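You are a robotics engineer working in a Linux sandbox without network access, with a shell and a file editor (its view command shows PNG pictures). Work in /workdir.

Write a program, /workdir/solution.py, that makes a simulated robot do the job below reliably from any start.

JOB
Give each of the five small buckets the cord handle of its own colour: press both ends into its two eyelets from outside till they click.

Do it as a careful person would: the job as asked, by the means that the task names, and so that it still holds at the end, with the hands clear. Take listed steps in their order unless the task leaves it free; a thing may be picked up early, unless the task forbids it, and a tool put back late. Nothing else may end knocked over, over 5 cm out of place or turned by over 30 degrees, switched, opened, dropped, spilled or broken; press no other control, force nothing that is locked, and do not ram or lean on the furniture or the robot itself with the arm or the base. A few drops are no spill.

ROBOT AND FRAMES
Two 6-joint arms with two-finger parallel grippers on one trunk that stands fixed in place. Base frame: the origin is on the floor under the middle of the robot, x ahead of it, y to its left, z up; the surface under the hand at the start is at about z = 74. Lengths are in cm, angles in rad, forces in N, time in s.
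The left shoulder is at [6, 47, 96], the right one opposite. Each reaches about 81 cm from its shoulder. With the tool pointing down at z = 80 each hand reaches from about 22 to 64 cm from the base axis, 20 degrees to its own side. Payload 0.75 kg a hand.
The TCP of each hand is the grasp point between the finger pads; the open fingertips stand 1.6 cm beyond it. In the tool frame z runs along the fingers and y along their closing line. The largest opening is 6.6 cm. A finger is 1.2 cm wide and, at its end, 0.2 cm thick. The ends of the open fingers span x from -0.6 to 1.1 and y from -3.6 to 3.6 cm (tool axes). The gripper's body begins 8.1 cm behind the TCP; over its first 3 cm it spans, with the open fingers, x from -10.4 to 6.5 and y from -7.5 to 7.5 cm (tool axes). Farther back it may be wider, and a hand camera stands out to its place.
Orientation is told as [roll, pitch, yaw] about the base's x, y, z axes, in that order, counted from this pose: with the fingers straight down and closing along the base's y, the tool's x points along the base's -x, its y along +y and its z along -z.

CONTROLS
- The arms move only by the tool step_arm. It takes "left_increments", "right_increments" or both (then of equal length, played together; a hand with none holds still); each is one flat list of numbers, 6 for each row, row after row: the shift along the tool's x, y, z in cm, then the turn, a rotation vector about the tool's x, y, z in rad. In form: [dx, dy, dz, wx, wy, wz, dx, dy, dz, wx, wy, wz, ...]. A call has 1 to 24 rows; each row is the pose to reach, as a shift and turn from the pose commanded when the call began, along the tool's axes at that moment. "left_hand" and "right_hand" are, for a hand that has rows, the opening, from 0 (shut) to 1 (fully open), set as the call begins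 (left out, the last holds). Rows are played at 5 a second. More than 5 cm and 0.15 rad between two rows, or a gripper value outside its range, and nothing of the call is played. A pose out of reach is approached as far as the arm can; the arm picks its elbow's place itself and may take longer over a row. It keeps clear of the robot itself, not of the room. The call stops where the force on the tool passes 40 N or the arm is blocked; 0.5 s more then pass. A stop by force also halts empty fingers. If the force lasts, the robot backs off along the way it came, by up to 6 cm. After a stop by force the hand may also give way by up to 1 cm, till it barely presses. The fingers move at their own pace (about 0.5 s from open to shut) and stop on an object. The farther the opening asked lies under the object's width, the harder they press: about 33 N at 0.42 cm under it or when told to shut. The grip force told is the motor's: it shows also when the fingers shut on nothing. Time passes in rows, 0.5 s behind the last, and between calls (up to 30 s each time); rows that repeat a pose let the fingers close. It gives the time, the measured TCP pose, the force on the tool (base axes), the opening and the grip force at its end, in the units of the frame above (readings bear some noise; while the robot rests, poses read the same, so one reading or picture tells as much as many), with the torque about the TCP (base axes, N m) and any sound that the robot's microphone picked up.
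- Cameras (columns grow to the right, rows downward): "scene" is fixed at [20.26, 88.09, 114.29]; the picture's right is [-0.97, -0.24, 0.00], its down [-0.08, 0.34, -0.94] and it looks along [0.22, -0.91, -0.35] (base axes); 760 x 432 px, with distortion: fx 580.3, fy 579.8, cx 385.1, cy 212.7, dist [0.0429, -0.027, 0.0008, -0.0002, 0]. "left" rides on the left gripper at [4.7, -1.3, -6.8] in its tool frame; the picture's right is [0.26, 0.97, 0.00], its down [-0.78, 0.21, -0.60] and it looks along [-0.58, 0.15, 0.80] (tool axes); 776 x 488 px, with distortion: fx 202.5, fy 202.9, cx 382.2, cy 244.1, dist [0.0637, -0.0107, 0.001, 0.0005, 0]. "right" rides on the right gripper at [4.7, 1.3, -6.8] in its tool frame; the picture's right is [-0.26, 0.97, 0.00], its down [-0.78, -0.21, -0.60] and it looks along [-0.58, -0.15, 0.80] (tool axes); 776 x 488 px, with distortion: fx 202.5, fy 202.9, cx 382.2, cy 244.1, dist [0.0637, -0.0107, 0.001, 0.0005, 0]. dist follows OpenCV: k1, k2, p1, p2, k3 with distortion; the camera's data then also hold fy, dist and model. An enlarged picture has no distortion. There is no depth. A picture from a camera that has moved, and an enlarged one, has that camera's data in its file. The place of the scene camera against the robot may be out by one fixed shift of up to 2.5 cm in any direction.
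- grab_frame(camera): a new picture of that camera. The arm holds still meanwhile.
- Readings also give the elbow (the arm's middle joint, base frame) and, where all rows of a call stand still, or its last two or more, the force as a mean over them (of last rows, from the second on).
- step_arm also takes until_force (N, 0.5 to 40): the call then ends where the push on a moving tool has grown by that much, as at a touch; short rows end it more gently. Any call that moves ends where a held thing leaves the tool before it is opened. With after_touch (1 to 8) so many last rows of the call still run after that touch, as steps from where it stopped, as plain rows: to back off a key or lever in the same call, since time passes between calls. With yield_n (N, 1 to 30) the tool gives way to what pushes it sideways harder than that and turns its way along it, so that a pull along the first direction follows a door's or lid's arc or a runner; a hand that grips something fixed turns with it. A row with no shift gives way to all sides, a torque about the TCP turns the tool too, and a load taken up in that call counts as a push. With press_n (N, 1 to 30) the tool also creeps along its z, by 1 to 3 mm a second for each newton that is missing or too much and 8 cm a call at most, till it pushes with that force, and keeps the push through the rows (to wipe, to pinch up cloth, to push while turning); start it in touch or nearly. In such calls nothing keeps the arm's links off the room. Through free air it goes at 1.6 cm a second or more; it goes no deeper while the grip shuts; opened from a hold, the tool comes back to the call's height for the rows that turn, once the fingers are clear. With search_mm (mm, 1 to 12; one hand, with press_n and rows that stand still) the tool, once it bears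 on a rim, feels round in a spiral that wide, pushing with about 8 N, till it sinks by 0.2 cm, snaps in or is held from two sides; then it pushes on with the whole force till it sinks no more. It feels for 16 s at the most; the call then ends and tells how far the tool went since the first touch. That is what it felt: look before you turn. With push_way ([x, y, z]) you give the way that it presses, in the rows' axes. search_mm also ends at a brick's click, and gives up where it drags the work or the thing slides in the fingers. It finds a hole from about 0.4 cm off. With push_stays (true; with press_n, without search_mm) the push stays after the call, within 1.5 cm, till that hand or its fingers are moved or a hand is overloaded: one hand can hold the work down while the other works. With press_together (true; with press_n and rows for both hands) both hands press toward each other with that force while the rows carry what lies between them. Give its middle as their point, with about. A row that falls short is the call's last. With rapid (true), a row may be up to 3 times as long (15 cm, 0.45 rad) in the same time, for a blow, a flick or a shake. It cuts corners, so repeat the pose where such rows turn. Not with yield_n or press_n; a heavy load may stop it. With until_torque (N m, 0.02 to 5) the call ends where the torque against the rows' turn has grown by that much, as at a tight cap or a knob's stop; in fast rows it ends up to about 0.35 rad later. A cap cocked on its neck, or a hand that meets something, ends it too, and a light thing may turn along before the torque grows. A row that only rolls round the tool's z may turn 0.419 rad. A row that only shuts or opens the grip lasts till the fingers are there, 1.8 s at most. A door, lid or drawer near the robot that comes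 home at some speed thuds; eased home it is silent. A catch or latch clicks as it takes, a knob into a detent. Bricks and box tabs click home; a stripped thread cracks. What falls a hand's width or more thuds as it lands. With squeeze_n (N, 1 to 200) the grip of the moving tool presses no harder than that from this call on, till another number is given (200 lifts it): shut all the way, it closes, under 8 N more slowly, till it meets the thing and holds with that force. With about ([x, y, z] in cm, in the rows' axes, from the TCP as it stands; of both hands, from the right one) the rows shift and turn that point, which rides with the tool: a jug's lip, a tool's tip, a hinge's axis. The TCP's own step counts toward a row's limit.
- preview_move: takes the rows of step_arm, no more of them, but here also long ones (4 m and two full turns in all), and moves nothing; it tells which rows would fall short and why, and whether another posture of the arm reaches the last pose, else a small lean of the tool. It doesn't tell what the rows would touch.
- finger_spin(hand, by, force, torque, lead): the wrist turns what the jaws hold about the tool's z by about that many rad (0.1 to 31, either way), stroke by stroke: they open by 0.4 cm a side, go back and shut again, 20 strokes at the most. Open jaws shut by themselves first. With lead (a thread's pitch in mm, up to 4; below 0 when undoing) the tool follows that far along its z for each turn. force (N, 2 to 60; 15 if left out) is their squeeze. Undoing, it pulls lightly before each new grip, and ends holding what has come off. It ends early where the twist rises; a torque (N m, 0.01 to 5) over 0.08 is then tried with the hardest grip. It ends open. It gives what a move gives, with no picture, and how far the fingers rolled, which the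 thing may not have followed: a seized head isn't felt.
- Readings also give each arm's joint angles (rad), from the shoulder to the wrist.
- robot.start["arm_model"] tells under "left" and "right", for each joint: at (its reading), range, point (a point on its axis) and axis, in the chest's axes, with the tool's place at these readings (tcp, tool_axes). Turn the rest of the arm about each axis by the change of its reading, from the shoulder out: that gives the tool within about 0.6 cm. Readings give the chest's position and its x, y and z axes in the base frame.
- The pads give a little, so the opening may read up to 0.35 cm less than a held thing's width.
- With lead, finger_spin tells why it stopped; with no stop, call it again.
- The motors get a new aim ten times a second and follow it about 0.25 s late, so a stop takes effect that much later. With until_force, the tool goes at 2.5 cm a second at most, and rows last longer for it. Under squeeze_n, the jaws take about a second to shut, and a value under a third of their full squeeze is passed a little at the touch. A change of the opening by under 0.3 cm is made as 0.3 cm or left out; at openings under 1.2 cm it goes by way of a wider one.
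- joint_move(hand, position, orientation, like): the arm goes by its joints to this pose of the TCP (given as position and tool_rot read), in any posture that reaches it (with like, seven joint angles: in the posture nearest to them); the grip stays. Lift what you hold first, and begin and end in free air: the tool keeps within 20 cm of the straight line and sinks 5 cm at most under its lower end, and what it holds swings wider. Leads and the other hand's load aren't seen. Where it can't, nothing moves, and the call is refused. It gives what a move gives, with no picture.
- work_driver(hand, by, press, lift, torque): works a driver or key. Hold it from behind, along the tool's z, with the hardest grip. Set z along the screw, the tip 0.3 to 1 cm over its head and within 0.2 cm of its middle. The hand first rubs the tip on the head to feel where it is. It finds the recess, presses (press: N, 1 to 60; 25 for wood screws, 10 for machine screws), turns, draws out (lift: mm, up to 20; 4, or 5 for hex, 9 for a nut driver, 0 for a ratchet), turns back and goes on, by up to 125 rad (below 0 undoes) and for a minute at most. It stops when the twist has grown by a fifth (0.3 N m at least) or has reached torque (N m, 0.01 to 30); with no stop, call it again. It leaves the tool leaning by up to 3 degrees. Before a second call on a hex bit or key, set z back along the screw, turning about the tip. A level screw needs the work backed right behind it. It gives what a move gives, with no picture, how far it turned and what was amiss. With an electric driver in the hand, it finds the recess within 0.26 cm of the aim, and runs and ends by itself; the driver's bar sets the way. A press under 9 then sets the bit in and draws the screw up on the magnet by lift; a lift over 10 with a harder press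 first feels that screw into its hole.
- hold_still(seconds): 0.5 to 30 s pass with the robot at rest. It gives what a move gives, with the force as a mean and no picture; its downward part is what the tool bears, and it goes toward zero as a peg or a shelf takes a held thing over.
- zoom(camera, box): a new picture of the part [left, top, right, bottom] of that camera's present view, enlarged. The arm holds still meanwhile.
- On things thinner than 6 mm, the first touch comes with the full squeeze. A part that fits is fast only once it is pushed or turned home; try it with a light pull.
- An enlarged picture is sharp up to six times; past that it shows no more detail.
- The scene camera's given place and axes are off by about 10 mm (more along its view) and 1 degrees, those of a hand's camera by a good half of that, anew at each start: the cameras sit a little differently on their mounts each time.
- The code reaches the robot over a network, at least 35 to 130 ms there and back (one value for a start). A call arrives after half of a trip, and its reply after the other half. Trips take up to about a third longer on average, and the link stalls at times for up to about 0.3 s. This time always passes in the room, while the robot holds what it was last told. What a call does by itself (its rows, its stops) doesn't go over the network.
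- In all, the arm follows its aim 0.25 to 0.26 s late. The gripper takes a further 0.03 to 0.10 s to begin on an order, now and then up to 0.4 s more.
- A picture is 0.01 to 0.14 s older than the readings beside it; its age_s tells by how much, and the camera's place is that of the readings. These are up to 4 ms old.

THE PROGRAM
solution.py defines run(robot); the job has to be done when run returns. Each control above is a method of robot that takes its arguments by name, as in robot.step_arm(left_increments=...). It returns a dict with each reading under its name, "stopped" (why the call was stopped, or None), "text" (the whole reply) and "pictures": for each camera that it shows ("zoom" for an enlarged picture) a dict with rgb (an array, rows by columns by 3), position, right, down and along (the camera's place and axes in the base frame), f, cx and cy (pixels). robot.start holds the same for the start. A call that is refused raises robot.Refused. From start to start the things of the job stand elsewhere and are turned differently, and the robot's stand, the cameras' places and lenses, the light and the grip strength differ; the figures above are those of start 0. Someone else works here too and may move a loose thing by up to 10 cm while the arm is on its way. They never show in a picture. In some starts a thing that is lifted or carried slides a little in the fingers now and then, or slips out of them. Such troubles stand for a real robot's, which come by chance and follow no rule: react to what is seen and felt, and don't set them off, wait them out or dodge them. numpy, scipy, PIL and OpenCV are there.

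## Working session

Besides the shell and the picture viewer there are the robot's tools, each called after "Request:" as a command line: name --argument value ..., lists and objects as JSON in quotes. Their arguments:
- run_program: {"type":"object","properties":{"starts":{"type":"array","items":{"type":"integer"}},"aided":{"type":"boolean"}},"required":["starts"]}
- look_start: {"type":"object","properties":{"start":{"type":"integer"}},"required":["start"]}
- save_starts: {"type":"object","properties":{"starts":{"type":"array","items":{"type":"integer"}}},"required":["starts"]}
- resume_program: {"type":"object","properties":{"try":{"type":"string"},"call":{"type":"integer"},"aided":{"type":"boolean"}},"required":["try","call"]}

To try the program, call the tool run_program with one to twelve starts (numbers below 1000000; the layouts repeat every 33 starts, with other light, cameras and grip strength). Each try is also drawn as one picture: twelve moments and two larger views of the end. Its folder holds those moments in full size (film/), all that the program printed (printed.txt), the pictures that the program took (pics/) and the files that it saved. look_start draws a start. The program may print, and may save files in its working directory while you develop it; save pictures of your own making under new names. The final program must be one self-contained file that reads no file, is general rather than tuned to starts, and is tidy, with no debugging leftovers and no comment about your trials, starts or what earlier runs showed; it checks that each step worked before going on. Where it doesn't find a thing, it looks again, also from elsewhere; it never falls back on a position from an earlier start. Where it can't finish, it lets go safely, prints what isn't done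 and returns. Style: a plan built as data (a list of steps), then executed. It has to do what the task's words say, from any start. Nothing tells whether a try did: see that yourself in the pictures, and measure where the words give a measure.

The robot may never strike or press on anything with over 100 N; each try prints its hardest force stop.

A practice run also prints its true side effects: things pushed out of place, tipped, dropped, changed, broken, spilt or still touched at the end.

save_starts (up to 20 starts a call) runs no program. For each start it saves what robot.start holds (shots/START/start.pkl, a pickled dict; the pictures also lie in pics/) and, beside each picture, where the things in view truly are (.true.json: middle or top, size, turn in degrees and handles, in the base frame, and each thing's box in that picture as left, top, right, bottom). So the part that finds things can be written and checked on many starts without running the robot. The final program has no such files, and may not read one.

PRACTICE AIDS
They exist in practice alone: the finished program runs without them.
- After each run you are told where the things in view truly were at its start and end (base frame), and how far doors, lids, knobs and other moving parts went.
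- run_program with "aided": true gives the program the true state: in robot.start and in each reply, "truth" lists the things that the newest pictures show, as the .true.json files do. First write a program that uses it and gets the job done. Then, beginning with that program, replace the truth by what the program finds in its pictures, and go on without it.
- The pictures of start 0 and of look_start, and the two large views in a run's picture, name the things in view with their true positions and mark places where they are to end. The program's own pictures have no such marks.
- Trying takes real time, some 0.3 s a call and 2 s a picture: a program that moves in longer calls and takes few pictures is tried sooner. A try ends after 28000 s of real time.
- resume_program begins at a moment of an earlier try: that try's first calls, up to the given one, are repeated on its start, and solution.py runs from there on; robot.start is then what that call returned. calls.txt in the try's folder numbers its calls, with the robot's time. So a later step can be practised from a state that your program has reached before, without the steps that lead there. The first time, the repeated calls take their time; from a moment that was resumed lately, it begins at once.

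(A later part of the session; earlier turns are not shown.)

```bash
cd /workdir && sed -n 1,520p solution.py
```

```text
"""Gives each of five small buckets the cord handle of its own colour.

The hand cameras first calibrate the arms and map the table. The plan is then a list of (step, bucket): pick up the
cord by one end, bring the bucket to a free spot, take a plug into each hand, press both into the eyelets from outside
till they click, let go and put the bucket back. Each step checks its result and raises Trouble if it failed; the plan
is then mended. Lengths are in cm, angles in rad and forces in N. A plug's or an eyelet's x axis is its axis of symmetry.
"""
from contextlib import suppress
from functools import cached_property
from itertools import product

import cv2
import numpy as np
from scipy import ndimage
from scipy.cluster.hierarchy import fcluster, linkage
from scipy.optimize import least_squares, linear_sum_assignment
from scipy.spatial.distance import cdist
from scipy.spatial.transform import Rotation

UP = np.array([0.0, 0.0, 1.0])
FINGERS_DOWN = np.diag([-1.0, 1.0, -1.0])


def unit(v):
    v = np.asarray(v, float)
    return v / np.maximum(np.sqrt(np.einsum("...i,...i", v, v)), 1e-9)[..., None]


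def turn(rotvec):
    return cv2.Rodrigues(np.asarray(rotvec, float))[0]


def turn_of(matrix):
    return Rotation.from_matrix(matrix).as_rotvec()


def wrap(angle):
    return (angle + np.pi) % (2 * np.pi) - np.pi


def heading(angle):
    return np.array([np.cos(angle), np.sin(angle), 0.0])


def bearing(v):
    return float(np.arctan2(v[1], v[0]))


def facing(yaw, pitch=0.0, roll=0.0):
    """Tool axes with the camera looking along yaw; pitch swings the fingertips that way."""
    return turn([0, 0, yaw]) @ turn([roll, 0, 0]) @ turn([0, -pitch, 0]) @ FINGERS_DOWN


# ---- Arms ----

CLEAR_Z, HANGING_Z = 93.0, 121.0
# Fixed poses are the left hand's place, yaw, pitch and roll; the right hand mirrors them.
PARKED = (30, 42, 102), 0.0, 0.0, 0.0
WAITING = (35, 38, 125), np.pi / 2, -0.2, -0.8
# A section of a finger is its z, its least and greatest x, and its thickness.
FINGER_SECTIONS = [(1.6, -0.55, 0.55, 0.25), (0.3, -1.0, 0.8, 0.8), (-1.0, -1.4, 1.05, 1.35), (-2.0, -1.8, 1.4, 2.0),
                   (-3.0, -2.1, 1.7, 2.6), (-4.5, -2.7, 2.1, 3.6), (-6.3, -3.3, 2.3, 4.0)]
HAND_BOXES = [((-3, -7.5, -11), (3, 7.5, -8.1)), ((-10.5, -2.5, -14), (-3, 2.5, -10)), ((3, -3, -12), (7, 3, -6.3)),
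              ((-3.5, -0.9, -23), (-2, 0.9, -16))]
PLUG_OPENING, WALL_OPENING = 2.8, 2.8


def hand_points(opening):
    """Points all over the fingers and the gripper's body, in tool axes."""
    fingers = [(x, side * (opening / 2 + thick * share), z) for z, back, front, thick in FINGER_SECTIONS
               for side in (-1, 1) for x, share in ((back, 0.3), (0, 1), (front, 1))]
    return np.vstack([fingers] + [list(product(*(np.linspace(a, b, int((b - a) / 2) + 2) for a, b in zip(*box)))) for box in HAND_BOXES])


OPEN_HAND, SHUT_HAND = hand_points(PLUG_OPENING), hand_points(1.0)


class Trouble(Exception):
    """A step did not work out."""


class Arm:
    """One arm with its hand camera. Poses are true ones: the readings, corrected by `bias`."""

    JOINTS = [0, 1, 3, 4, 5, 6]
    WITHOUT_SHOULDER, WITHOUT_WRIST = [1, 0, 1, 1, 1, 1], [1, 1, 1, 0, 0, 0]
    WIDE = 6.6
    GIVE = np.array([6.6, 3.0, 2.8, 12.8, 6.1, 15.0]) / 1e5  # rad that each joint yields per N cm
    SAG = np.array([0.0, 3.6, 1.1, 10.0, 6.5, 0.0]) / 1e4  # rad that it sinks per cm of the hand's lever

    def __init__(self, rig, side):
        self.rig, self.side = rig, side
        self.sign = 1 if side == "left" else -1
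        model = rig.reading["arm_model"][side]
        at, points = np.array(model["at"])[self.JOINTS], np.array(model["point"])[self.JOINTS]
        links = np.diff(np.vstack([points[[1, 2, 4]], model["tcp"]]), axis=0)
        self.limits = np.array(model["range"])[self.JOINTS]
        self.shoulder = points[1] + rig.reading["chest position"]
        self.lengths = np.linalg.norm(links, axis=1)
        self.crook = np.arctan2(links[0] @ heading(-self.sign * at[0]), links[0, 2]) - at[1]
        self.limits[[2, 4], 0] = self.crook + 0.2, 0.15
        self.bias = np.zeros(6)
        self.lag, self.trim, self.adrift = np.zeros((2, 6)), np.zeros(6), []
        self.aim = self.chain(self.joints + self.lead(self.joints, 0) * [0, 0.8, 0, 0, 0, 0])[:2]
        picture, (place, rot) = rig.reading["pictures"][side], self.told
        self.mount = (rot.T @ (picture["position"] - place),
                      turn(turn_of(rot.T @ np.array([picture[name] for name in ("right", "down", "along")]).T)))
        self.lens = View(picture, *self.mount)
        self.wood, self.peep, self.plug, self.load, self.other = None, None, None, None, None

    def read(self, name):
        return np.array(self.rig.reading[f"{self.side}_{name}"], float)

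    @property
    def width(self):
        return float(self.read("grip_width"))

    @property
    def told(self):
        return self.read("position"), Rotation.from_euler("xyz", self.read("tool_rot")).as_matrix() @ FINGERS_DOWN

    @property
    def joints(self):
        coarse = self.read("joint angles")[self.JOINTS]
        fine = self.inverse(*self.told)
        return coarse if fine is None else fine

    @property
    def pose(self):
        return self.pose_at(self.joints)

    def pose_at(self, joints):
        return self.chain(joints + self.bias)[:2]

    def chain(self, joints):
        """Place and axes of the tool, and a point on each joint's axis with that axis."""
        spin = -self.sign * UP
        waist = turn(spin * joints[0])
        forearm = waist @ turn([0, joints[1] + joints[2], 0]) @ turn(spin * joints[3])
        rot = forearm @ turn([0, joints[4], 0]) @ turn(spin * joints[5])
        elbow = self.shoulder + waist @ turn([0, joints[1] + self.crook, 0])[:, 2] * self.lengths[0]
        wrist = elbow + forearm[:, 2] * self.lengths[1]
        return (wrist + rot[:, 2] * self.lengths[2], rot, np.array([self.shoulder, self.shoulder, elbow, wrist, wrist, wrist]),
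                np.array([spin, waist[:, 1], waist[:, 1], forearm @ spin, forearm[:, 1], rot @ spin]))

    def inverse(self, place, rot):
        upper, lower, hand = self.lengths
        wrist = place - hand * rot[:, 2] - self.shoulder
        span = np.linalg.norm(wrist)
        if not 12 < span < upper + lower:
            return None
        slope = np.arccos(wrist[2] / span)
        first = slope - np.arccos((upper ** 2 + span ** 2 - lower ** 2) / (2 * upper * span)) - self.crook
        second = slope + np.arccos((lower ** 2 + span ** 2 - upper ** 2) / (2 * lower * span))
        rest = turn([0, -second, 0]) @ turn([0, 0, -bearing(wrist)]) @ rot
        return np.array([-self.sign * bearing(wrist), first, second - first, -self.sign * bearing(rest[:, 2]),
                         np.arccos(np.clip(rest[2, 2], -1, 1)), -self.sign * np.arctan2(rest[2, 1], -rest[2, 0])])

    def posture(self, place, rot):
        """The joint readings that bring the tool to a pose, or None where it is out of reach."""
        joints = self.inverse(np.asarray(place, float), rot)
        return joints - self.bias if joints is not None and self.allows(joints - self.bias) else None

    def reach(self, place, rot):
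        joints = self.posture(place, rot)
        if joints is None:
            raise Trouble(f"the {self.side} hand cannot reach {np.round(place, 1)}")
        return joints

    def allows(self, joints):
        return joints is not None and ((joints > self.limits[:, 0] + 0.04) & (joints < self.limits[:, 1] - 0.04)).all()

    def strain(self, place, rot):
        """How ill a pose suits fine work: the arm stretched out, the wrist straight or a joint near its end."""
        joints = self.posture(place, rot)
        if joints is None:
            return np.inf
        return float(np.sum(np.maximum([(1.25 - joints[2]) / 0.22, (0.65 - joints[4]) / 0.13, (abs(joints[5]) - 2.5) / 0.15], 0) ** 2))

    def jacobian(self, joints, point):
        place, rot, points, axes = self.chain(joints + self.bias)
        return np.vstack([np.cross(axes, place + rot @ point - points).T, axes.T])

    def shifted(self, joints, point, shift, using):
        """Joint readings that shift a point of the tool by means of some joints, turning it as little as these can."""
        for _ in range(12):
            jac = self.jacobian(joints, point) * using
            joints = joints + np.linalg.solve(jac.T @ jac + 0.1 * np.eye(6), jac[:3].T @ shift / 12)
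        return joints

    def lead(self, joints, sense):
        """How far the order must lie ahead of each joint, for its load and its friction; sense is the way it turns, -1 to 1."""
        levers = self.jacobian(joints, [0, 0, -12])[2]
        friction = np.array([3, 2 - 0.4 * levers[1], 8, 2, 4.5, 3]) / 1000
        return self.SAG * levers + self.lag[0] + (friction + self.lag[1]) * sense

    def learn(self, order, short, sense):
        """Takes in how far the joints fell short in free air. After a stop, that tells where the order really stands."""
        if self.adrift:
            self.aim = self.chain(order - self.adrift.pop() * short)[:2]
        else:
            self.lag += 0.06 * np.clip(short, -0.008, 0.008) * [np.abs(sense), sense]

    def route(self, order, count):
        """Poses on the way to some joint angles: a straight line where the arm can follow one, the tool turning as the joints would."""
        start = self.inverse(*self.aim)
        start = self.joints if start is None else start
        parts = np.arange(1, count + 1) / count
        arc = [self.chain(start + part * (order - start))[:2] for part in parts]
        for part in (0.2, 0.4, 0.6, 0.8):
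            between = start + part * (order - start)
            joints = self.inverse(self.aim[0] + part * (arc[-1][0] - self.aim[0]), self.chain(between)[1])
            if not self.allows(joints) or np.abs(joints - between).max() > 0.8:
                return arc
        return [(self.aim[0] + part * (arc[-1][0] - self.aim[0]), rot) for part, (_, rot) in zip(parts, arc)]

    def rows_needed(self, order, pace):
        poses = [self.aim] + self.route(order, 12)
        steps = [max(np.linalg.norm(b[0] - a[0]) / pace, np.linalg.norm(turn_of(a[1].T @ b[1])) / 0.13) for a, b in zip(poses, poses[1:])]
        return max(1, int(np.ceil(12 * max(steps))))

    def go(self, place, rot, opening=None, **options):
        self.rig.go({self: (place, rot)}, opening, **options)

    def raised(self, level):
        """Joint readings with the hand straight above its place, keeping its turn where the arm can."""
        place, rot = self.pose
        goal = self.posture([*place[:2], level], rot)
        if goal is None or goal[2] < 0.6:
            return self.shifted(self.joints, np.zeros(3), (level - place[2]) * UP, self.WITHOUT_WRIST)
        return goal

    def rise(self, level, **options):
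        if self.pose[0][2] < level - 1:
            self.rig.drive({self: self.raised(level)}, **options)

    def travel(self, place, rot, opening=None):
        """Goes to a pose by a way that passes over the buckets."""
        self.rise(CLEAR_Z)
        if place[2] < CLEAR_Z - 1:
            self.go([*place[:2], CLEAR_Z], rot, opening)
        self.go(place, rot, opening)

    def park(self):
        place, rot = self.mirrored(WAITING if self.plug else PARKED)
        if np.linalg.norm(self.pose[0] - place) > 3:
            self.rise(HANGING_Z if self.plug else CLEAR_Z, pace=2.5)
            self.go(place, rot, None if self.plug else self.WIDE, pace=3.0 if self.plug else 4.0)

    def mirrored(self, pose):
        """This arm's version of a fixed pose."""
        place, yaw, pitch, roll = pose
        return np.array(place, float) * [1, self.sign, 1], facing(yaw * self.sign, pitch, roll * self.sign)

    def grip(self, opening):
        self.rig.play({self: [self.aim] * 4}, opening)

    def unload(self):
        """Lifts the hand just enough that it does not bear on the table."""
        push = self.read("contact_force")[2]
        if push > 5:
            self.rig.play({self: [(self.aim[0] + 0.02 * (push - 2) * UP, self.aim[1])] * 2})

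    def at(self, point):
        place, rot = self.pose
        return place + rot @ point

    def view(self, picture, joints=None):
        return self.view_from(picture, *(self.pose if joints is None else self.pose_at(joints)))

    def view_from(self, picture, place, rot, fingers=(-1, 1), width=None):
        view = View(picture, place + rot @ self.mount[0], rot @ self.mount[1], self.wood)
        for side, hull in product(fingers, FINGER_HULLS):
            view.hide(place + (hull + [0, (width or self.width) / 2, 0]) * [1, side, 1] @ rot.T)
        return view

    def picture(self):
        return self.rig.robot.grab_frame(camera=self.side)["pictures"][self.side]

    def enlarged(self, point, span):
        """An enlarged picture that is about `span` cm high at a point."""
        place, rot = self.pose
        self.lens.place, self.lens.axes = place + rot @ self.mount[0], rot @ self.mount[1]
        depth, size = max((point - self.lens.place) @ self.lens.axes[:, 2], 3.0), self.lens.size
        half = np.clip(span * self.lens.focal[0] / depth / size[1], 1 / 5.5, 0.9) * size / 2
        middle = np.clip(self.lens.pixels(point), half, size - half)
        box = [int(round(v)) for v in np.r_[middle - half, middle + half]]
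        return self.rig.robot.zoom(camera=self.side, box=box)["pictures"]["zoom"]

    def peer(self, point, span):
        return self.view(self.enlarged(point, span))


class Rig:
    """Both arms. Its moves take a dict from arm to goal, and play the arms together."""

    def __init__(self, robot):
        self.robot, self.reading, self.clicks = robot, robot.start, 0
        self.arms = self.left, self.right = Arm(self, "left"), Arm(self, "right")
        self.left.other, self.right.other = self.right, self.left
        self.mishaps = Trouble, robot.Refused, ValueError  # a fit that has nothing to work on raises the last

    def free_arms(self):
        return [arm for arm in self.arms if not arm.plug]

    def holders(self):
        return [arm for arm in self.arms if arm.plug]

    def loose_holders(self):
        return [arm for arm in self.holders() if not arm.plug.seated]

    def take(self, reply):
        self.reading = reply
        self.clicks += str(reply.get("heard")).count("snap")

    def wait(self, seconds):
        self.take(self.robot.hold_still(seconds=seconds))

    def paced(self, items):
        """The items of a long computation one by one, with a fresh reading of the robot now and then."""
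        for count, item in enumerate(items, 1):
            if count % 6 == 0:
                self.wait(0.5)
            yield item

    def play(self, routes, opening=None):
        for first in range(0, max(len(poses) for poses in routes.values()), 24):
            orders = {}
            for arm, poses in routes.items():
                place, rot = arm.aim
                rows = [np.r_[rot.T @ (p - place), turn_of(rot.T @ r)] for p, r in poses[first:first + 24]]
                orders[f"{arm.side}_increments"] = np.ravel(rows).tolist()
                if opening is not None:
                    orders[f"{arm.side}_hand"] = opening / arm.WIDE
            self.take(self.robot.step_arm(**orders))
            for arm, poses in routes.items():
                arm.aim = poses[first:first + 24][-1]
            if self.reading["stopped"] or "out of reach" in self.reading["text"]:
                for arm in self.arms if self.reading["stopped"] else routes:
                    arm.aim, arm.adrift = arm.told, [0.3, 0.5, 1.0]
                raise Trouble(f"a move was cut short: {self.reading['stopped'] or 'out of reach'}")

    def drive(self, goals, opening=None, pace=4.0, least=3):
        """Goes to the given joint readings, leading each joint by the lag that it has shown."""
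        senses = {arm: np.tanh((goal - arm.joints) / 0.003) for arm, goal in goals.items()}
        orders = {arm: goal + arm.lead(goal, senses[arm]) for arm, goal in goals.items()}
        count = max(least, *(arm.rows_needed(order, pace) for arm, order in orders.items()))
        routes = {arm: arm.route(order, count) for arm, order in orders.items()}
        for arm, route in routes.items():
            lowest = [place[2] + (OPEN_HAND @ rot[2]).min() for place, rot in [arm.aim] + route]
            if min(lowest) < min(lowest[0], lowest[-1], RIM_Z + 3) - 1.5:
                raise Trouble(f"the {arm.side} hand would sweep through the buckets")
        self.play(routes, opening)
        for arm, goal in goals.items():
            arm.trim = np.zeros(6)
            if np.linalg.norm(arm.read("contact_force")) < 8:
                arm.learn(orders[arm], goal - arm.joints, senses[arm])

    def go(self, poses, opening=None, **options):
        self.drive({arm: arm.reach(*pose) for arm, pose in poses.items()}, opening, **options)

    def ease(self, orders, rows=3):
        """A small move. The wrists roll slightly to and fro meanwhile, which makes the joints follow closely."""
        routes = {}
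        for arm, order in orders.items():
            start = arm.inverse(*arm.aim)
            poses = [arm.chain(start + min(1, row / rows) * (order - start))[:2] for row in range(1, rows + 3)]
            routes[arm] = [(place, rot @ turn([0, 0, 0.03 * (-1) ** row])) for row, (place, rot) in enumerate(poses[:-1])] + poses[-1:]
        self.play(routes)

    def nudge(self, targets, rows=3):
        """Brings a point of each tool to a near place, sparing the shoulder, whose friction is the largest."""
        goals = {arm: arm.shifted(arm.joints, point, place - arm.at(point), arm.WITHOUT_SHOULDER) for arm, (point, place) in targets.items()}
        self.ease({arm: goal + arm.trim + arm.lead(goal, 0.45 * np.tanh((goal - arm.joints) / 0.003)) for arm, goal in goals.items()}, rows)
        for arm, goal in goals.items():
            arm.trim += 0.7 * np.clip(goal - arm.joints, -0.012, 0.012)


# ---- Cameras ----

class View:
    """A picture and the camera that took it."""

    def __init__(self, picture, place, axes, wood=None):
        self.image = np.asarray(picture["rgb"])
        self.place, self.axes, self.wood = place, axes, wood
        self.focal = np.array([picture["f"], picture.get("fy", picture["f"])], float)
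        self.middle = np.array([picture["cx"], picture["cy"]], float) - 0.5
        self.dist = np.array(picture.get("dist", np.zeros(5)), float)
        self.size = np.array(self.image.shape[1::-1])
        self.hidden = np.zeros(self.image.shape[:2], np.float32)

    @property
    def rgb(self):
        return self.image.astype(np.float32)

    @property
    def smooth(self):
        return blur(self.image, 0.7)

    @cached_property
    def white(self):
        return np.sqrt(np.minimum.reduce(cv2.split(self.smooth)))

    def match(self, colour):
        return likeness(self.smooth, self.wood, colour)

    def pixels(self, points):
        local = (np.asarray(points, float) - self.place) @ self.axes
        flat = local[..., :2] / np.maximum(local[..., 2:], 1e-3)
        if self.dist.any():
            k1, k2, p1, p2, _ = self.dist
            x, y = flat[..., 0], flat[..., 1]
            r2 = np.minimum(x * x + y * y, 5.0)
            gain = 1 + k1 * r2 + k2 * r2 * r2 + 2 * (p1 * np.clip(y, -3, 3) + p2 * np.clip(x, -3, 3))
            flat = np.stack([x * gain + p2 * r2, y * gain + p1 * r2], -1)
        return flat * self.focal + self.middle

    def hide(self, corners):
        """Marks the pixels behind a convex body."""
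        parts = np.linspace(0, 1, 9)[:, None, None, None]
        points = (corners * parts + corners[:, None] * (1 - parts)).reshape(-1, 3)
        points = points[unit(points - self.place) @ self.axes[:, 2] > 0.15]
        if len(points):
            cv2.fillConvexPoly(self.hidden, cv2.convexHull(self.pixels(points).round().astype(np.int32)), 1)

    def shows(self, pixels, border=2):
        within = (pixels > border) & (pixels < self.size - 1 - border)
        return within[..., 0] & within[..., 1]

    def clear(self, pixels):
        return self.shows(pixels) & (sample(self.hidden, pixels) < 0.01)


def sample(image, pixels):
    """Interpolated values of an image at an array of pixel places."""
    flat = np.clip(pixels, -1e4, 1e4).reshape(-1, 2).astype(np.float32)
    padded = np.resize(flat, (-(-len(flat) // 1024), 1024, 2))
    values = cv2.remap(image, padded, None, cv2.INTER_LINEAR, borderMode=cv2.BORDER_REPLICATE)
    return values.reshape((-1,) + image.shape[2:])[:len(flat)].reshape(pixels.shape[:-1] + image.shape[2:])


def blur(image, sigma):
    return cv2.GaussianBlur(image.astype(np.float32), (0, 0), sigma)


def across(tangents):
    return unit(np.stack([tangents[..., 1], -tangents[..., 0]], -1))


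def nearest_edges(image, pixels, normals, reach, rise=0.0):
    """Where the image falls off most steeply along each outward normal, and how steeply; a rise counts with the given weight."""
    steps = np.arange(-reach - 1.0, reach + 1.01, 0.5)
    values = sample(image, pixels[:, None] + normals[:, None] * steps[:, None])
    fall = values[:, :-4] - values[:, 4:]
    fall, steps = np.maximum(fall, -rise * fall), steps[2:-2]
    best = (fall * (1 - 0.4 * (steps / reach) ** 2)).argmax(1)
    strength = fall[np.arange(len(best)), best]
    peak = np.maximum(fall - 0.6 * strength[:, None], 1e-9) * (np.abs(steps - steps[best, None]) < 2.1)
    return pixels + normals * ((peak @ steps) / peak.sum(1))[:, None], strength


# ---- Finding things in pictures ----

TABLE_Z = 74.0
RIM_HEIGHT, RIM_RADIUS, RIM_ROLL = 10.55, 6.06, 0.17
RIM_Z, FOOT_RADIUS = TABLE_Z + RIM_HEIGHT, 4.5
EYE_OUT, EYE_DROP, EYE_RADIUS, HOLE_RADIUS = 5.98, 1.32, 0.735, 0.28
PLUG_RADIUS, PIN_LENGTH = 0.63, 0.7
PLUG_BODY = [(0.0, 0.577), (-0.06, 0.627), (-1.4, 0.627), (-2.0, 0.34)]
PLUG_BARB = [(0.7, 0.098), (0.43, 0.225)]
PLUG_CORD = [(-2.0, 0.2), (-2.9, 0.2)]
GRASP, SLOPE = np.array([-1.1, 0.0, 1.25]), 0.2  # a held plug's front face in tool axes, and how far its pin dips
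# Colours are tints, counted from that of the table.
TINTS = {"green": (-0.7, 0.35), "yellow": (0.0, 0.8), "orange": (0.5, 0.4), "purple": (0.17, -0.95), "black": (-0.15, -0.33)}
GREY = np.array(TINTS["black"])
WALL_TINTS = [(-0.36, 0.38), (0.03, 0.5), (0.55, 0.22), (0.19, -0.68), (0.0, -0.15)]
FINGER_EDGE = np.array([[1.03, 1.32, -1.0], [0.505, 0.16, 1.6], [0.505, -0.005, 1.6], [-0.5, -0.005, 1.6], [-1.41, 0.247, -1.0]])
FINGER_HULLS = (np.array([[0.54, -0.02, 1.64], [-0.54, -0.02, 1.64], [0.54, 0.25, 1.64], [1.7, 2.6, -3.0], [1.9, 4.0, -3.2],
                          [2.1, 5.2, -4.4], [1.76, 0.66, -4.6], [-3.3, 0.75, -6.3], [-3.3, 5.2, -6.3]]),
                np.array([[2.28, 0.64, -4.55], [2.72, 0.89, -6.5], [2.28, 5.2, -4.5], [2.72, 7.5, -6.5],
                          [-3.3, 0.75, -6.3], [-3.3, 1.1, -10.0], [-3.3, 7.5, -10.0]]))


def finger_outline(view, width):
    """Pixels and outward normals along the edges of both open fingers; the view is in tool axes."""
    points, tangents = [], []
    for side in (-1, 1):
        corners = (FINGER_EDGE + [0, width / 2, 0]) * [1, side, 1]
        for a, b, count in zip(corners, corners[1:], (12, 1, 5, 12)):
            points.append(a + np.outer((np.arange(count) + 0.5) / count, b - a))
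            tangents.append(np.tile(side * unit(a - b), (count, 1)))
    points, tangents = np.vstack(points), np.vstack(tangents)
    pixels = view.pixels(points)
    return points, pixels, across(view.pixels(points + 0.01 * tangents) - pixels)


def fit_mount(pictures, place, axes, width):
    """The camera's true seat on the hand, from the fingers in some pictures of one field of view."""
    view = View(pictures[0], place, axes)
    images = [blur(picture["rgb"], 0.6) for picture in pictures]
    dark = -np.sqrt(np.mean([2 * image.max(2) - image.min(2) for image in images], 0) + 10)
    scale = view.focal[0] / 200
    points, _, normals = finger_outline(view, width)
    soft = blur(dark, scale)

    def contrast(some_shifts):
        at = view.pixels(points - some_shifts[:, None])
        return np.minimum(sample(soft, at - 2 * scale * normals) - sample(soft, at + 2 * scale * normals), 3).mean(1)

    def outline(x):
        view.place, view.axes = place + x[:3], turn(x[3:]) @ axes
        return finger_outline(view, width)[1:]

    shifts = np.mgrid[-1.8:1.8:0.12, -1.8:1.8:0.12, -1.8:1.8:0.12].reshape(3, -1).T
    guess = np.r_[shifts[np.hstack([contrast(part) for part in np.array_split(shifts, 60)]).argmax()], 0, 0, 0]
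    for reach in (5 * scale, 3 * scale, 2):
        pixels, normals = outline(guess)
        edges = nearest_edges(dark, pixels, normals, reach)[0] + 0.4 * normals
        fit = least_squares(lambda x: np.r_[3 * ((outline(x)[0] - edges) * normals).sum(1), x[:3], 200 * x[3:]], guess, loss="soft_l1")
```

Request:
run_program --starts '[259,260,261,262,263,264,265,266,267,268,269,270]'

```text
start 259: the program ran to its end; ended at 1012 s after 702 calls; force stops 0; side effects: none; picture: runs/050_start259/film.png
truly, at the start (base frame, cm): cord handle middle [29.0, -6.6, 74.3]; cord end middle [25.2, -14.4, 74.6], turned -11.0 degrees; cord end middle [29.7, -15.2, 74.6], turned 169.0 degrees; cord handle middle [25.5, -16.8, 74.3]; cord end middle [22.7, -25.1, 74.6], turned -1.0 degrees; cord end middle [27.5, -25.3, 74.6], turned 176.0 degrees; cord handle middle [31.5, 22.8, 74.3]; cord end middle [31.7, 31.5, 74.6], turned -9.0 degrees; cord end middle [36.3, 30.1, 74.6], turned 160.0 degrees; cord handle middle [29.9, 34.7, 74.3]; cord end middle [28.9, 42.0, 74.6], turned 15.0 degrees; cord end middle [33.6, 43.2, 74.6], turned -171.0 degrees; cord handle middle [23.1, 12.6, 74.3]; cord end middle [21.7, 21.2, 74.6], turned -5.0 degrees; cord end middle [26.5, 20.6, 74.6], turned 171.0 degrees; small bucket middle [51.0, -10.5, 79.4], turned -85.0 degrees
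truly, at the end (base frame, cm): cord handle middle [52.6, 43.1, 79.1]; cord end middle [46.1, 40.3, 83.2], turned 134.0 degrees; cord end middle [55.6, 49.6, 83.2], turned 134.0 degrees; cord handle middle [48.0, 23.4, 79.1]; cord end middle [41.5, 26.0, 83.2], turned 90.0 degrees; cord end middle [54.7, 26.0, 83.2], turned 90.0 degrees; cord handle middle [46.7, 5.0, 79.3]; cord end middle [40.1, 7.9, 83.2], turned -90.0 degrees; cord end middle [53.4, 7.8, 83.2], turned -90.0 degrees; cord handle middle [51.5, -7.0, 80.3]; cord end middle [58.1, -10.8, 83.2], turned 87.0 degrees; cord end middle [44.8, -10.1, 83.2], turned 87.0 degrees; cord handle middle [44.7, -31.4, 79.2]; cord end middle [51.6, -32.5, 83.2], turned -120.0 degrees; cord end middle [40.1, -25.8, 83.2], turned -102.0 degrees; small bucket middle [50.9, 44.9, 79.4], turned -46.0 degrees

start 260: the program ran to its end; ended at 1113 s after 745 calls; force stops 0; side effects: none; picture: runs/050_start260/film.png
truly, at the start (base frame, cm): cord handle middle [53.0, -29.4, 76.3]; cord end middle [49.8, -33.7, 74.6], turned -5.0 degrees; cord end middle [54.6, -34.2, 74.6], turned -6.0 degrees; cord handle middle [37.1, -37.3, 74.3]; cord end middle [36.1, -45.9, 74.6], turned 12.0 degrees; cord end middle [40.9, -45.2, 74.6], turned -173.0 degrees; cord handle middle [32.3, 3.7, 74.3]; cord end middle [28.5, 11.6, 74.6], turned 12.0 degrees; cord end middle [33.2, 12.4, 74.6], turned -172.0 degrees; cord handle middle [34.0, 28.0, 74.3]; cord end middle [30.0, 35.7, 74.6], turned 14.0 degrees; cord end middle [34.7, 36.7, 74.6], turned -171.0 degrees; cord handle middle [36.3, -19.6, 74.3]; cord end middle [36.0, -10.9, 74.6], turned -12.0 degrees; cord end middle [40.7, -12.0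, 74.6], turned 164.0 degrees; small bucket middle [52.7, -23.8, 79.4], turned -80.0 degrees
truly, at the end (base frame, cm): cord handle middle [45.6, 32.7, 80.4]; cord end middle [52.9, 34.3, 83.2], turned 128.0 degrees; cord end middle [42.5, 25.9, 83.2], turned 129.0 degrees; cord handle middle [52.9, 9.4, 79.3]; cord end middle [46.0, 11.1, 83.3], turned 97.0 degrees; cord end middle [59.2, 12.8, 83.3], turned 97.0 degrees; cord handle middle [52.0, -4.8, 79.1]; cord end middle [45.2, -6.8, 83.2], turned 86.0 degrees; cord end middle [58.5, -7.7, 83.2], turned 84.0 degrees; cord handle middle [52.0, -21.2, 79.3]; cord end middle [59.3, -21.8, 83.2], turned 114.0 degrees; cord end middle [46.6, -25.9, 83.3], turned 108.0 degrees; cord handle middle [60.2, -42.5, 79.1]; cord end middle [53.4, -44.4, 83.2], turned 84.0 degrees; cord end middle [66.6, -46.0, 83.2], turned 83.0 degrees; small bucket middle [47.7, 30.1, 79.4], turned -51.0 degrees

start 261: the program ran to its end; ended at 1014 s after 677 calls; force stops 0; side effects: none; picture: runs/050_start261/film.png
truly, at the start (base frame, cm): cord handle middle [44.6, -21.3, 74.3]; cord end middle [44.5, -29.1, 74.6], turned 1.0 degrees; cord end middle [49.1, -29.0, 74.6], turned -179.0 degrees; cord handle middle [33.8, -25.1, 74.3]; cord end middle [30.7, -33.2, 74.6], turned -3.0 degrees; cord end middle [35.4, -33.6, 74.6], turned 173.0 degrees; cord handle middle [43.5, 5.4, 74.3]; cord end middle [41.7, 12.3, 74.6], turned 26.0 degrees; cord end middle [46.0, 14.3, 74.6], turned -163.0 degrees; cord handle middle [39.3, 35.3, 74.3]; cord end middle [40.9, 43.8, 74.6], turned -24.0 degrees; cord end middle [45.2, 41.6, 74.6], turned 151.0 degrees; cord handle middle [34.2, -9.3,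 74.3]; cord end middle [29.7, -1.8, 74.6], turned 17.0 degrees; cord end middle [34.4, -0.6, 74.6], turned -168.0 degrees; small bucket middle [51.6, -17.5, 79.4], turned -90.0 degrees
truly, at the end (base frame, cm): cord handle middle [58.7, 37.5, 79.4]; cord end middle [55.5, 31.1, 83.2], turned 129.0 degrees; cord handle middle [54.9, 18.6, 79.3]; cord end middle [49.0, 14.7, 83.2], turned 102.0 degrees; cord end middle [62.1, 17.2, 83.2], turned -79.0 degrees; cord handle middle [52.6, 0.5, 79.7]; cord end middle [45.4, -1.8, 83.1], turned 85.0 degrees; cord handle middle [54.6, -13.1, 79.2]; cord end middle [47.7, -14.8, 83.4], turned 83.0 degrees; cord end middle [60.9, -16.4, 83.2], turned 85.0 degrees; cord handle middle [46.1, -41.3, 79.3]; cord end middle [52.7, -43.6, 83.2], turned -133.0 degrees; cord end middle [43.0, -34.6, 83.2], turned -133.0 degrees; small bucket middle [47.9, -39.1, 79.4], turned -133.0 degrees; small bucket middle [60.6, 35.3, 79.4], turned -51.0 degrees; small bucket middle [55.6, 15.9, 79.4], turned -79.0 degrees

start 262: the program ran to its end; ended at 936 s after 644 calls; force stops 0; side effects: none; picture: runs/050_start262/film.png
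truly, at the start (base frame, cm): cord handle middle [37.9, 7.8, 74.3]; cord end middle [37.2, -1.4, 74.6], turned 38.0 degrees; cord end middle [41.0, 1.5, 74.6], turned -145.0 degrees; cord handle middle [29.7, -7.6, 74.3]; cord end middle [27.4, -15.9, 74.6], turned 2.0 degrees; cord end middle [32.2, -15.9, 74.6], turned 179.0 degrees; cord handle middle [39.1, 18.5, 74.3]; cord end middle [41.2, 26.2, 74.6], turned -33.0 degrees; cord end middle [45.1, 23.5, 74.6], turned 144.0 degrees; cord handle middle [39.4, 41.8, 74.3]; cord end middle [36.7, 50.1, 74.6], turned 4.0 degrees; cord end middle [41.5, 50.3, 74.6], turned 180.0 degrees; cord handle middle [31.8, 3.9, 74.3]; cord end middle [30.5, 11.2, 74.6], turned 13.0 degrees; cord end middle [35.3, 12.1, 74.6], turned 20.0 degrees; small bucket middle [56.9, -2.5, 79.4], turned -74.0 degrees
truly, at the end (base frame, cm): cord handle middle [63.0, 44.1, 79.2]; cord handle middle [55.5, 29.0, 79.1]; cord end middle [62.7, 29.0, 83.2], turned 69.0 degrees; cord handle middle [51.8, 15.4, 79.4]; cord end middle [58.3, 12.6, 83.2], turned 89.0 degrees; cord end middle [45.1, 12.7, 83.2], turned 89.0 degrees; cord handle middle [56.9, 0.2, 79.2]; cord handle middle [53.4, -22.7, 79.5]; cord end middle [60.5, -24.0, 83.2], turned 103.0 degrees; cord end middle [47.6, -26.8, 83.2], turned 102.0 degrees; small bucket middle [56.4, 31.3, 79.4], turned -110.0 degrees; small bucket middle [54.1, -25.4, 79.4], turned -77.0 degrees; handle box middle [37.0, -71.5, 75.9], turned -84.0 degrees; small bucket middle [62.8, 46.7, 79.4], turned -78.0 degrees; small bucket middle [51.7, 12.6, 79.4], turned -91.0 degrees

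start 263: the program ran to its end; ended at 1048 s after 722 calls; force stops 0; side effects: none; picture: runs/050_start263/film.png
truly, at the start (base frame, cm): cord handle middle [39.8, -8.4, 74.3]; cord end middle [34.1, -15.2, 74.6], turned -20.0 degrees; cord end middle [38.5, -16.8, 74.6], turned -17.0 degrees; cord handle middle [38.8, -33.3, 74.3]; cord end middle [32.9, -39.7, 74.6], turned -24.0 degrees; cord end middle [37.2, -41.8, 74.6], turned 151.0 degrees; cord handle middle [30.0, 12.6, 74.3]; cord end middle [31.3, 21.2, 74.6], turned -23.0 degrees; cord end middle [35.7, 19.2, 74.6], turned 153.0 degrees; cord handle middle [37.7, 37.0, 74.3]; cord end middle [34.0, 44.9, 74.6], turned 11.0 degrees; cord end middle [38.8, 45.7, 74.6], turned -173.0 degrees; cord handle middle [39.8, -9.3, 74.4]; cord end middle [33.4, -3.3, 74.6], turned 25.0 degrees; cord end middle [37.6, -0.9, 74.6], turned 34.0 degrees; small bucket middle [52.1, 16.8, 79.4], turned -99.0 degrees
truly, at the end (base frame, cm): cord handle middle [51.8, 14.0, 79.3]; cord end middle [58.8, 15.8, 83.2], turned -99.0 degrees; cord end middle [45.7, 17.9, 83.2], turned 80.0 degrees; cord handle middle [51.3, 0.6, 79.1]; cord end middle [45.2, -2.8, 83.2], turned 98.0 degrees; cord end middle [58.3, -0.9, 83.2], turned 99.0 degrees; cord handle middle [53.4, -16.6, 79.2]; cord end middle [60.5, -17.7, 83.2], turned 104.0 degrees; cord end middle [47.6, -21.0, 83.2], turned 104.0 degrees; cord handle middle [49.7, -37.6, 79.4]; cord end middle [56.7, -35.8, 83.1], turned -95.0 degrees; cord end middle [43.5, -34.2, 83.6], turned -97.0 degrees; small bucket middle [48.8, 33.8, 79.4], turned -71.0 degrees; small bucket middle [49.9, -34.9, 79.5], turned -97.0 degrees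; small bucket middle [54.0, -19.4, 79.4], turned -76.0 degrees; small bucket middle [52.3, 16.9, 79.4], turned -99.0 degrees
Setback with the purple handle in pick_cord: the purple cord's end points the other way

start 264: the program ran to its end; ended at 1105 s after 740 calls; force stops 0; side effects: none; picture: runs/050_start264/film.png
truly, at the start (base frame, cm): cord handle middle [31.6, -5.0, 74.3]; cord end middle [29.0, -13.3, 74.6], turned -2.0 degrees; cord end middle [33.6, -13.5, 74.6], turned 178.0 degrees; cord handle middle [32.6, -22.9, 74.3]; cord end middle [27.8, -30.1, 74.6], turned -16.0 degrees; cord end middle [32.4, -31.6, 74.6], turned 160.0 degrees; cord handle middle [31.4, 12.9, 74.3]; cord end middle [30.2, 21.5, 74.6], turned -6.0 degrees; cord end middle [35.0, 20.8, 74.6], turned 170.0 degrees; cord handle middle [30.3, 25.8, 74.3]; cord end middle [27.6, 34.1, 74.6], turned 4.0 degrees; cord end middle [32.4, 34.3, 74.6], turned 179.0 degrees; cord handle middle [36.1, -9.3, 74.3]; cord end middle [31.4, -2.0, 74.6], turned 18.0 degrees; cord end middle [36.1, -0.6, 74.6], turned -166.0 degrees; small bucket middle [55.2, -15.9, 79.4], turned -89.0 degrees
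truly, at the end (base frame, cm): cord handle middle [45.3, 41.0, 79.6]; cord end middle [39.5, 36.4, 83.2], turned -76.0 degrees; cord end middle [52.5, 39.5, 83.2], turned -76.0 degrees; cord handle middle [50.9, 15.0, 79.3]; cord end middle [58.1, 16.0, 83.2], turned -105.0 degrees; cord end middle [45.3, 19.6, 83.2], turned 74.0 degrees; cord handle middle [52.0, 5.2, 79.1]; cord end middle [45.3, 3.1, 83.2], turned 87.0 degrees; cord end middle [58.5, 2.5, 83.2], turned 88.0 degrees; cord handle middle [55.4, -13.5, 79.3]; cord end middle [62.4, -15.5, 83.2], turned 98.0 degrees; cord end middle [49.2, -17.2, 83.2], turned 97.0 degrees; cord handle middle [43.0, -35.2, 79.5]; cord end middle [50.3, -36.3, 83.1], turned -119.0 degrees; cord end middle [38.8, -29.7, 83.9], turned -121.0 degrees; small bucket middle [46.0, 38.0, 79.4], turned -77.0 degrees
Setback with the green handle in bring_bucket: the green bucket does not stand as it should

start 265: the program ran to its end; ended at 1135 s after 754 calls; force stops 0; side effects: none; picture: runs/050_start265/film.png
truly, at the start (base frame, cm): cord handle middle [45.9, -12.2, 74.3]; cord end middle [42.5, -19.3, 74.6], turned -25.0 degrees; cord end middle [46.7, -21.3, 74.6], turned 155.0 degrees; cord handle middle [32.8, -24.6, 74.3]; cord end middle [35.3, -32.9, 74.6], turned 35.0 degrees; cord end middle [39.3, -30.3, 74.6], turned -150.0 degrees; cord handle middle [45.3, 25.7, 74.3]; cord end middle [38.6, 31.3, 74.6], turned 38.0 degrees; cord end middle [42.5, 34.0, 74.6], turned -148.0 degrees; cord handle middle [37.5, 35.6, 74.3]; cord end middle [38.3, 43.5, 74.6], turned -5.0 degrees; cord end middle [43.1, 42.9, 74.6], turned 170.0 degrees; cord handle middle [37.0, -3.8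, 74.3]; cord end middle [33.6, 4.2, 74.6], turned 9.0 degrees; cord end middle [38.3, 4.8, 74.6], turned -175.0 degrees; small bucket middle [56.8, -8.4, 79.4], turned -87.0 degrees
truly, at the end (base frame, cm): cord handle middle [59.2, 47.3, 80.0]; cord end middle [53.0, 43.1, 83.2], turned -82.0 degrees; cord end middle [66.1, 45.0, 83.2], turned -82.0 degrees; cord handle middle [58.8, 26.2, 79.1]; cord end middle [52.5, 29.3, 83.2], turned 85.0 degrees; cord end middle [65.7, 28.1, 83.2], turned -94.0 degrees; cord handle middle [57.6, 4.9, 79.2]; cord end middle [63.7, 8.7, 83.2], turned -79.0 degrees; cord end middle [50.6, 6.2, 83.2], turned -79.0 degrees; cord handle middle [57.9, -5.4, 79.5]; cord end middle [64.3, -8.6, 83.2], turned -95.0 degrees; cord end middle [51.0, -8.0, 83.2], turned 87.0 degrees; cord handle middle [58.0, -25.5, 80.0]; cord end middle [64.3, -29.2, 83.2], turned 83.0 degrees; cord end middle [51.1, -28.3, 83.2], turned 86.0 degrees; small bucket middle [59.6, 44.0, 79.4], turned -82.0 degrees
Setback with the yellow handle in bring_bucket: a move was cut short: stopped in row 13 (right hand): the held thing left the tool; the commanded pose is now the measured one

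start 266: the program ran to its end; ended at 967 s after 621 calls; force stops 0; side effects: none; picture: runs/050_start266/film.png
truly, at the start (base frame, cm): cord handle middle [30.8, 1.7, 74.3]; cord end middle [22.7, -2.8, 74.6], turned -20.0 degrees; cord end middle [27.2, -4.4, 74.6], turned 158.0 degrees; cord handle middle [27.7, -15.9, 74.3]; cord end middle [26.9, -24.6, 74.6], turned 13.0 degrees; cord end middle [31.6, -23.7, 74.6], turned -171.0 degrees; cord handle middle [35.1, 11.8, 74.3]; cord end middle [30.3, 19.0, 74.6], turned 20.0 degrees; cord end middle [34.9, 20.5, 74.6], turned -164.0 degrees; cord handle middle [30.0, 27.8, 74.3]; cord end middle [30.5, 36.5, 74.6], turned -18.0 degrees; cord end middle [35.0, 34.9, 74.6], turned 159.0 degrees; cord handle middle [23.2, 3.9, 74.3]; cord end middle [24.7, 12.5, 74.6], turned -27.0 degrees; cord end middle [29.2, 10.2, 74.6], turned 153.0 degrees; small bucket middle [53.0, -10.1, 79.4], turned -84.0 degrees
truly, at the end (base frame, cm): cord handle middle [52.6, 39.7, 79.6]; cord end middle [45.2, 38.8, 83.3], turned 120.0 degrees; cord end middle [56.7, 45.5, 83.4], turned 119.0 degrees; cord handle middle [52.7, 24.8, 79.1]; cord end middle [59.8, 24.6, 83.2], turned -71.0 degrees; cord end middle [47.2, 20.4, 83.2], turned -72.0 degrees; cord handle middle [46.9, 10.5, 79.4]; cord end middle [53.4, 7.3, 83.2], turned 88.0 degrees; cord end middle [40.1, 7.8, 83.2], turned 88.0 degrees; cord handle middle [53.3, -7.6, 79.1]; cord end middle [46.6, -9.8, 83.2], turned 87.0 degrees; cord end middle [59.9, -10.4, 83.2], turned 87.0 degrees; cord handle middle [52.9, -27.7, 79.1]; cord end middle [47.1, -23.5, 83.2], turned 74.0 degrees; small bucket middle [51.0, 42.1, 79.5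], turned -60.0 degrees; small bucket middle [53.5, -25.3, 79.4], turned -106.0 degrees

start 267: the program ran to its end; ended at 1274 s after 842 calls; force stops 0; side effects: none; picture: runs/050_start267/film.png
truly, at the start (base frame, cm): cord handle middle [32.2, 7.9, 74.3]; cord end middle [29.6, 0.0, 74.6], turned -17.0 degrees; cord end middle [34.9, -0.9, 74.6], turned 10.0 degrees; cord handle middle [28.9, -21.4, 74.3]; cord end middle [28.0, -30.0, 74.6], turned 13.0 degrees; cord end middle [32.8, -29.2, 74.6], turned -172.0 degrees; cord handle middle [29.0, 16.0, 74.5]; cord end middle [29.6, 24.3, 74.6], turned -24.0 degrees; cord end middle [35.7, 16.6, 74.6], turned -140.0 degrees; cord handle middle [32.4, 51.0, 74.3]; cord end middle [30.0, 59.3, 74.6], turned 2.0 degrees; cord end middle [34.8, 59.3, 74.6], turned 178.0 degrees; cord handle middle [22.9, 7.8, 74.3]; cord end middle [24.7, 17.2, 74.6], turned -26.0 degrees; cord end middle [28.3, 13.4, 74.6], turned 160.0 degrees; small bucket middle [47.7, -4.1, 79.4], turned -73.0 degrees
truly, at the end (base frame, cm): cord handle middle [45.3, 49.6, 79.1]; cord end middle [52.0, 47.2, 83.2], turned -90.0 degrees; cord end middle [38.7, 47.1, 83.2], turned 90.0 degrees; cord handle middle [49.7, 25.1, 79.3]; cord end middle [43.5, 28.8, 83.2], turned 82.0 degrees; cord handle middle [46.7, 10.2, 79.8]; cord end middle [39.9, 13.2, 83.2], turned -88.0 degrees; cord end middle [53.2, 13.7, 83.2], turned -88.0 degrees; cord handle middle [47.5, -1.7, 79.6]; cord end middle [54.5, -3.0, 83.4], turned 101.0 degrees; cord end middle [41.4, -5.4, 83.2], turned 101.0 degrees; cord handle middle [45.5, -18.8, 79.6]; cord end middle [38.6, -20.1, 83.3], turned 81.0 degrees; small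 bucket middle [45.3, 47.2, 79.4], turned -90.0 degrees; small bucket middle [50.1, 27.9, 79.4], turned -98.0 degrees; small bucket middle [45.2, -21.2, 79.5], turned -99.0 degrees
Setback with the yellow handle in take_both_ends: the yellow cord's end is not where it was

start 268: the program ran to its end; ended at 993 s after 679 calls; force stops 0; side effects: none; picture: runs/050_start268/film.png
truly, at the start (base frame, cm): cord handle middle [36.7, -4.7, 74.3]; cord end middle [33.2, -12.7, 74.6], turned 171.0 degrees; cord end middle [38.1, -13.3, 74.6], turned -8.0 degrees; cord handle middle [43.7, -32.5, 74.3]; cord end middle [42.5, -39.8, 74.6], turned -14.0 degrees; cord end middle [47.0, -41.1, 74.6], turned 165.0 degrees; cord handle middle [39.6, 13.9, 74.3]; cord end middle [33.0, 19.7, 74.6], turned 35.0 degrees; cord end middle [37.1, 22.3, 74.6], turned -149.0 degrees; cord handle middle [40.7, 38.2, 74.3]; cord end middle [34.0, 43.8, 74.6], turned 37.0 degrees; cord end middle [38.0, 46.5, 74.6], turned -148.0 degrees; cord handle middle [29.9, -0.6, 74.3]; cord end middle [33.9, 6.9, 74.6], turned -32.0 degrees; cord end middle [37.5, 3.8, 74.6], turned -43.0 degrees; small bucket middle [49.6, 46.1, 79.4], turned -61.0 degrees
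truly, at the end (base frame, cm): cord handle middle [48.5, 48.3, 79.4]; cord end middle [44.5, 42.3, 83.4], turned 108.0 degrees; cord end middle [55.6, 49.6, 83.2], turned -56.0 degrees; cord handle middle [57.8, 26.9, 79.7]; cord end middle [52.5, 22.2, 83.2], turned 109.0 degrees; cord end middle [65.2, 26.2, 83.2], turned -72.0 degrees; cord handle middle [52.2, 5.4, 79.3]; cord end middle [58.4, 9.1, 83.2], turned -82.0 degrees; cord end middle [45.3, 7.2, 83.2], turned -82.0 degrees; cord handle middle [55.3, -6.9, 79.2]; cord end middle [48.3, -8.7, 83.2], turned 81.0 degrees; cord handle middle [54.9, -23.9, 79.4]; cord end middle [61.8, -26.1, 83.2], turned 97.0 degrees; cord end middle [48.6, -27.5, 83.2], turned 96.0 degrees; small bucket middle [50.0, 45.9, 79.4], turned -57.0 degrees; small bucket middle [55.2, -26.8, 79.4], turned -84.0 degrees
Setback with the black handle in pick_cord: the black cord's end points the other way

start 269: the program ran to its end; ended at 1023 s after 696 calls; force stops 0; side effects: none; picture: runs/050_start269/film.png
truly, at the start (base frame, cm): cord handle middle [35.1, -16.4, 74.3]; cord end middle [35.6, -25.0, 74.6], turned 22.0 degrees; cord end middle [40.1, -23.4, 74.6], turned -163.0 degrees; cord handle middle [28.5, -35.0, 74.3]; cord end middle [30.5, -43.5, 74.6], turned 31.0 degrees; cord end middle [34.7, -41.2, 74.6], turned -153.0 degrees; cord handle middle [36.4, 17.9, 74.3]; cord end middle [34.1, 25.9, 74.6], turned 172.0 degrees; cord end middle [37.7, 26.6, 74.6], turned -172.0 degrees; cord handle middle [29.7, 27.2, 74.3]; cord end middle [27.7, 35.7, 74.6], turned -3.0 degrees; cord end middle [32.6, 35.4, 74.6], turned 177.0 degrees; cord handle middle [40.5, -6.6, 74.3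]; cord end middle [36.1, 0.9, 74.6], turned 17.0 degrees; cord end middle [40.7, 2.1, 74.6], turned -168.0 degrees; small bucket middle [51.5, -11.2, 79.4], turned -88.0 degrees
truly, at the end (base frame, cm): cord handle middle [42.9, 42.6, 79.8]; cord end middle [38.9, 36.7, 83.9], turned -52.0 degrees; cord end middle [50.3, 43.4, 83.1], turned -56.0 degrees; cord handle middle [52.7, 20.2, 79.3]; cord end middle [47.5, 24.9, 83.2], turned 69.0 degrees; cord handle middle [54.0, 5.4, 79.2]; cord end middle [60.5, 2.3, 83.2], turned 97.0 degrees; cord end middle [47.2, 2.9, 83.2], turned 87.0 degrees; cord handle middle [51.7, -8.5, 79.3]; cord end middle [45.1, -11.5, 83.2], turned 91.0 degrees; cord handle middle [52.2, -36.6, 79.1]; cord end middle [59.2, -35.2, 83.2], turned -101.0 degrees; cord end middle [46.2, -32.6, 83.2], turned -101.0 degrees; small bucket middle [44.3, 40.1, 79.7], turned -60.0 degrees; small bucket middle [52.7, -33.9, 79.4], turned -101.0 degrees; small bucket middle [53.8, 22.6, 79.4], turned -111.0 degrees

start 270: the program ran to its end; ended at 871 s after 601 calls; force stops 0; side effects: none; picture: runs/050_start270/film.png
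truly, at the start (base frame, cm): cord handle middle [38.9, -8.3, 74.3]; cord end middle [36.3, -16.6, 74.6], turned 1.0 degrees; cord end middle [41.1, -16.7, 74.6], turned 177.0 degrees; cord handle middle [28.8, -34.8, 74.3]; cord end middle [30.9, -43.3, 74.6], turned 32.0 degrees; cord end middle [35.0, -40.9, 74.6], turned -152.0 degrees; cord handle middle [39.2, 9.4, 74.3]; cord end middle [37.0, 17.8, 74.6], turned 1.0 degrees; cord end middle [41.8, 17.7, 74.6], turned 176.0 degrees; cord handle middle [36.3, 24.6, 74.3]; cord end middle [38.3, 33.1, 74.6], turned -27.0 degrees; cord end middle [42.5, 30.8, 74.6], turned 149.0 degrees; cord handle middle [28.0, -9.7, 74.3]; cord end middle [29.8, -1.1, 74.6], turned -25.0 degrees; cord end middle [34.0, -3.4, 74.6], turned 150.0 degrees; small bucket middle [52.2, -12.4, 79.4], turned -79.0 degrees
truly, at the end (base frame, cm): cord handle middle [53.8, 35.7, 79.3]; cord end middle [60.8, 37.8, 83.2], turned 83.0 degrees; cord end middle [47.6, 39.2, 83.2], turned 84.0 degrees; cord handle middle [52.8, 17.2, 79.3]; cord end middle [59.8, 19.0, 83.3], turned 81.0 degrees; cord handle middle [51.7, 5.9, 79.3]; cord end middle [58.3, 2.9, 83.2], turned 89.0 degrees; cord end middle [45.0, 3.2, 83.2], turned 89.0 degrees; cord handle middle [52.5, -9.6, 79.3]; cord end middle [46.2, -13.1, 83.2], turned 95.0 degrees; cord handle middle [42.7, -32.5, 79.5]; cord end middle [36.9, -28.3, 83.5], turned -105.0 degrees; small bucket middle [43.3, -29.7, 79.5], turned -102.0 degrees; small bucket middle [54.2, 38.5, 79.4], turned -96.0 degrees; small bucket middle [53.2, 20.0, 79.4], turned -98.0 degrees
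```

```bash
cd /workdir && for s in 259 260 261 262 263 264 265 266 267 268 269 270; do echo "== $s"; cat runs/050_start$s/printed.txt | cut -c1-220; ls runs/050_start$s/film | tail -3 | tr '\n' ' '; echo; grep -c snap runs/050_start$s/calls.txt; done; cat dev/pic2.py; ls runs/050_start259; head -5 runs/050_start259/calls.txt
```

```text
== 259
09_775s.png 10_907s.png 11_1012s.png 
0
== 260
09_811s.png 10_950s.png 11_1113s.png 
0
== 261
09_760s.png 10_890s.png 11_1014s.png 
0
== 262
09_707s.png 10_832s.png 11_936s.png 
0
== 263
Setback with the purple handle in pick_cord: the purple cord's end points the other way
09_809s.png 10_945s.png 11_1048s.png 
0
== 264
Setback with the green handle in bring_bucket: the green bucket does not stand as it should
09_845s.png 10_995s.png 11_1105s.png 
0
== 265
Setback with the yellow handle in bring_bucket: a move was cut short: stopped in row 13 (right hand): the held thing left the tool; the commanded pose is now the measured one
09_818s.png 10_1009s.png 11_1135s.png 
0
== 266
09_729s.png 10_854s.png 11_967s.png 
0
== 267
Setback with the yellow handle in take_both_ends: the yellow cord's end is not where it was
09_904s.png 10_1116s.png 11_1274s.png 
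0
== 268
Setback with the black handle in pick_cord: the black cord's end points the other way
09_753s.png 10_881s.png 11_993s.png 
0
== 269
09_781s.png 10_917s.png 11_1023s.png 
0
== 270
09_670s.png 10_783s.png 11_871s.png 
0
from lib import *
# pic2.py cols width run:a-b   (no log needed)
n=int(sys.argv[1]); w=int(sys.argv[2]); Q=[];L=[]
for s in sys.argv[3:]:
    run,ids=s.split(':'); run=sorted(glob.glob('/workdir/runs/'+run))[0]
    fs=sorted(glob.glob(run+'/pics/*.png'),key=lambda f:int(os.path.basename(f).split('_')[0]))
    calls=[l.split() for l in open(run+'/calls.txt') if 'zoom' in l or 'grab' in l]
    fs=fs[len(fs)-len(calls):]
    for t in ids.split(','):
        a,b=(t.split('-')+[t])[:2]
        for f,c in zip(fs,calls):
            if int(a)<=int(c[0])<=int(b):
                j=json.load(open(f[:-3]+'json')); Q.append(cv2.imread(f)[...,::-1]); L.append(f"{c[0]} {c[1]}s {np.round(j['position'])}")
tile(Q,n,w,labels=L)
calls.txt
film
film.png
pics
printed.txt
solution.py
1 2.6 s step_arm
2 4.0 s step_arm
3 4.1 s grab_frame
4 5.8 s step_arm
5 5.9 s grab_frame
```

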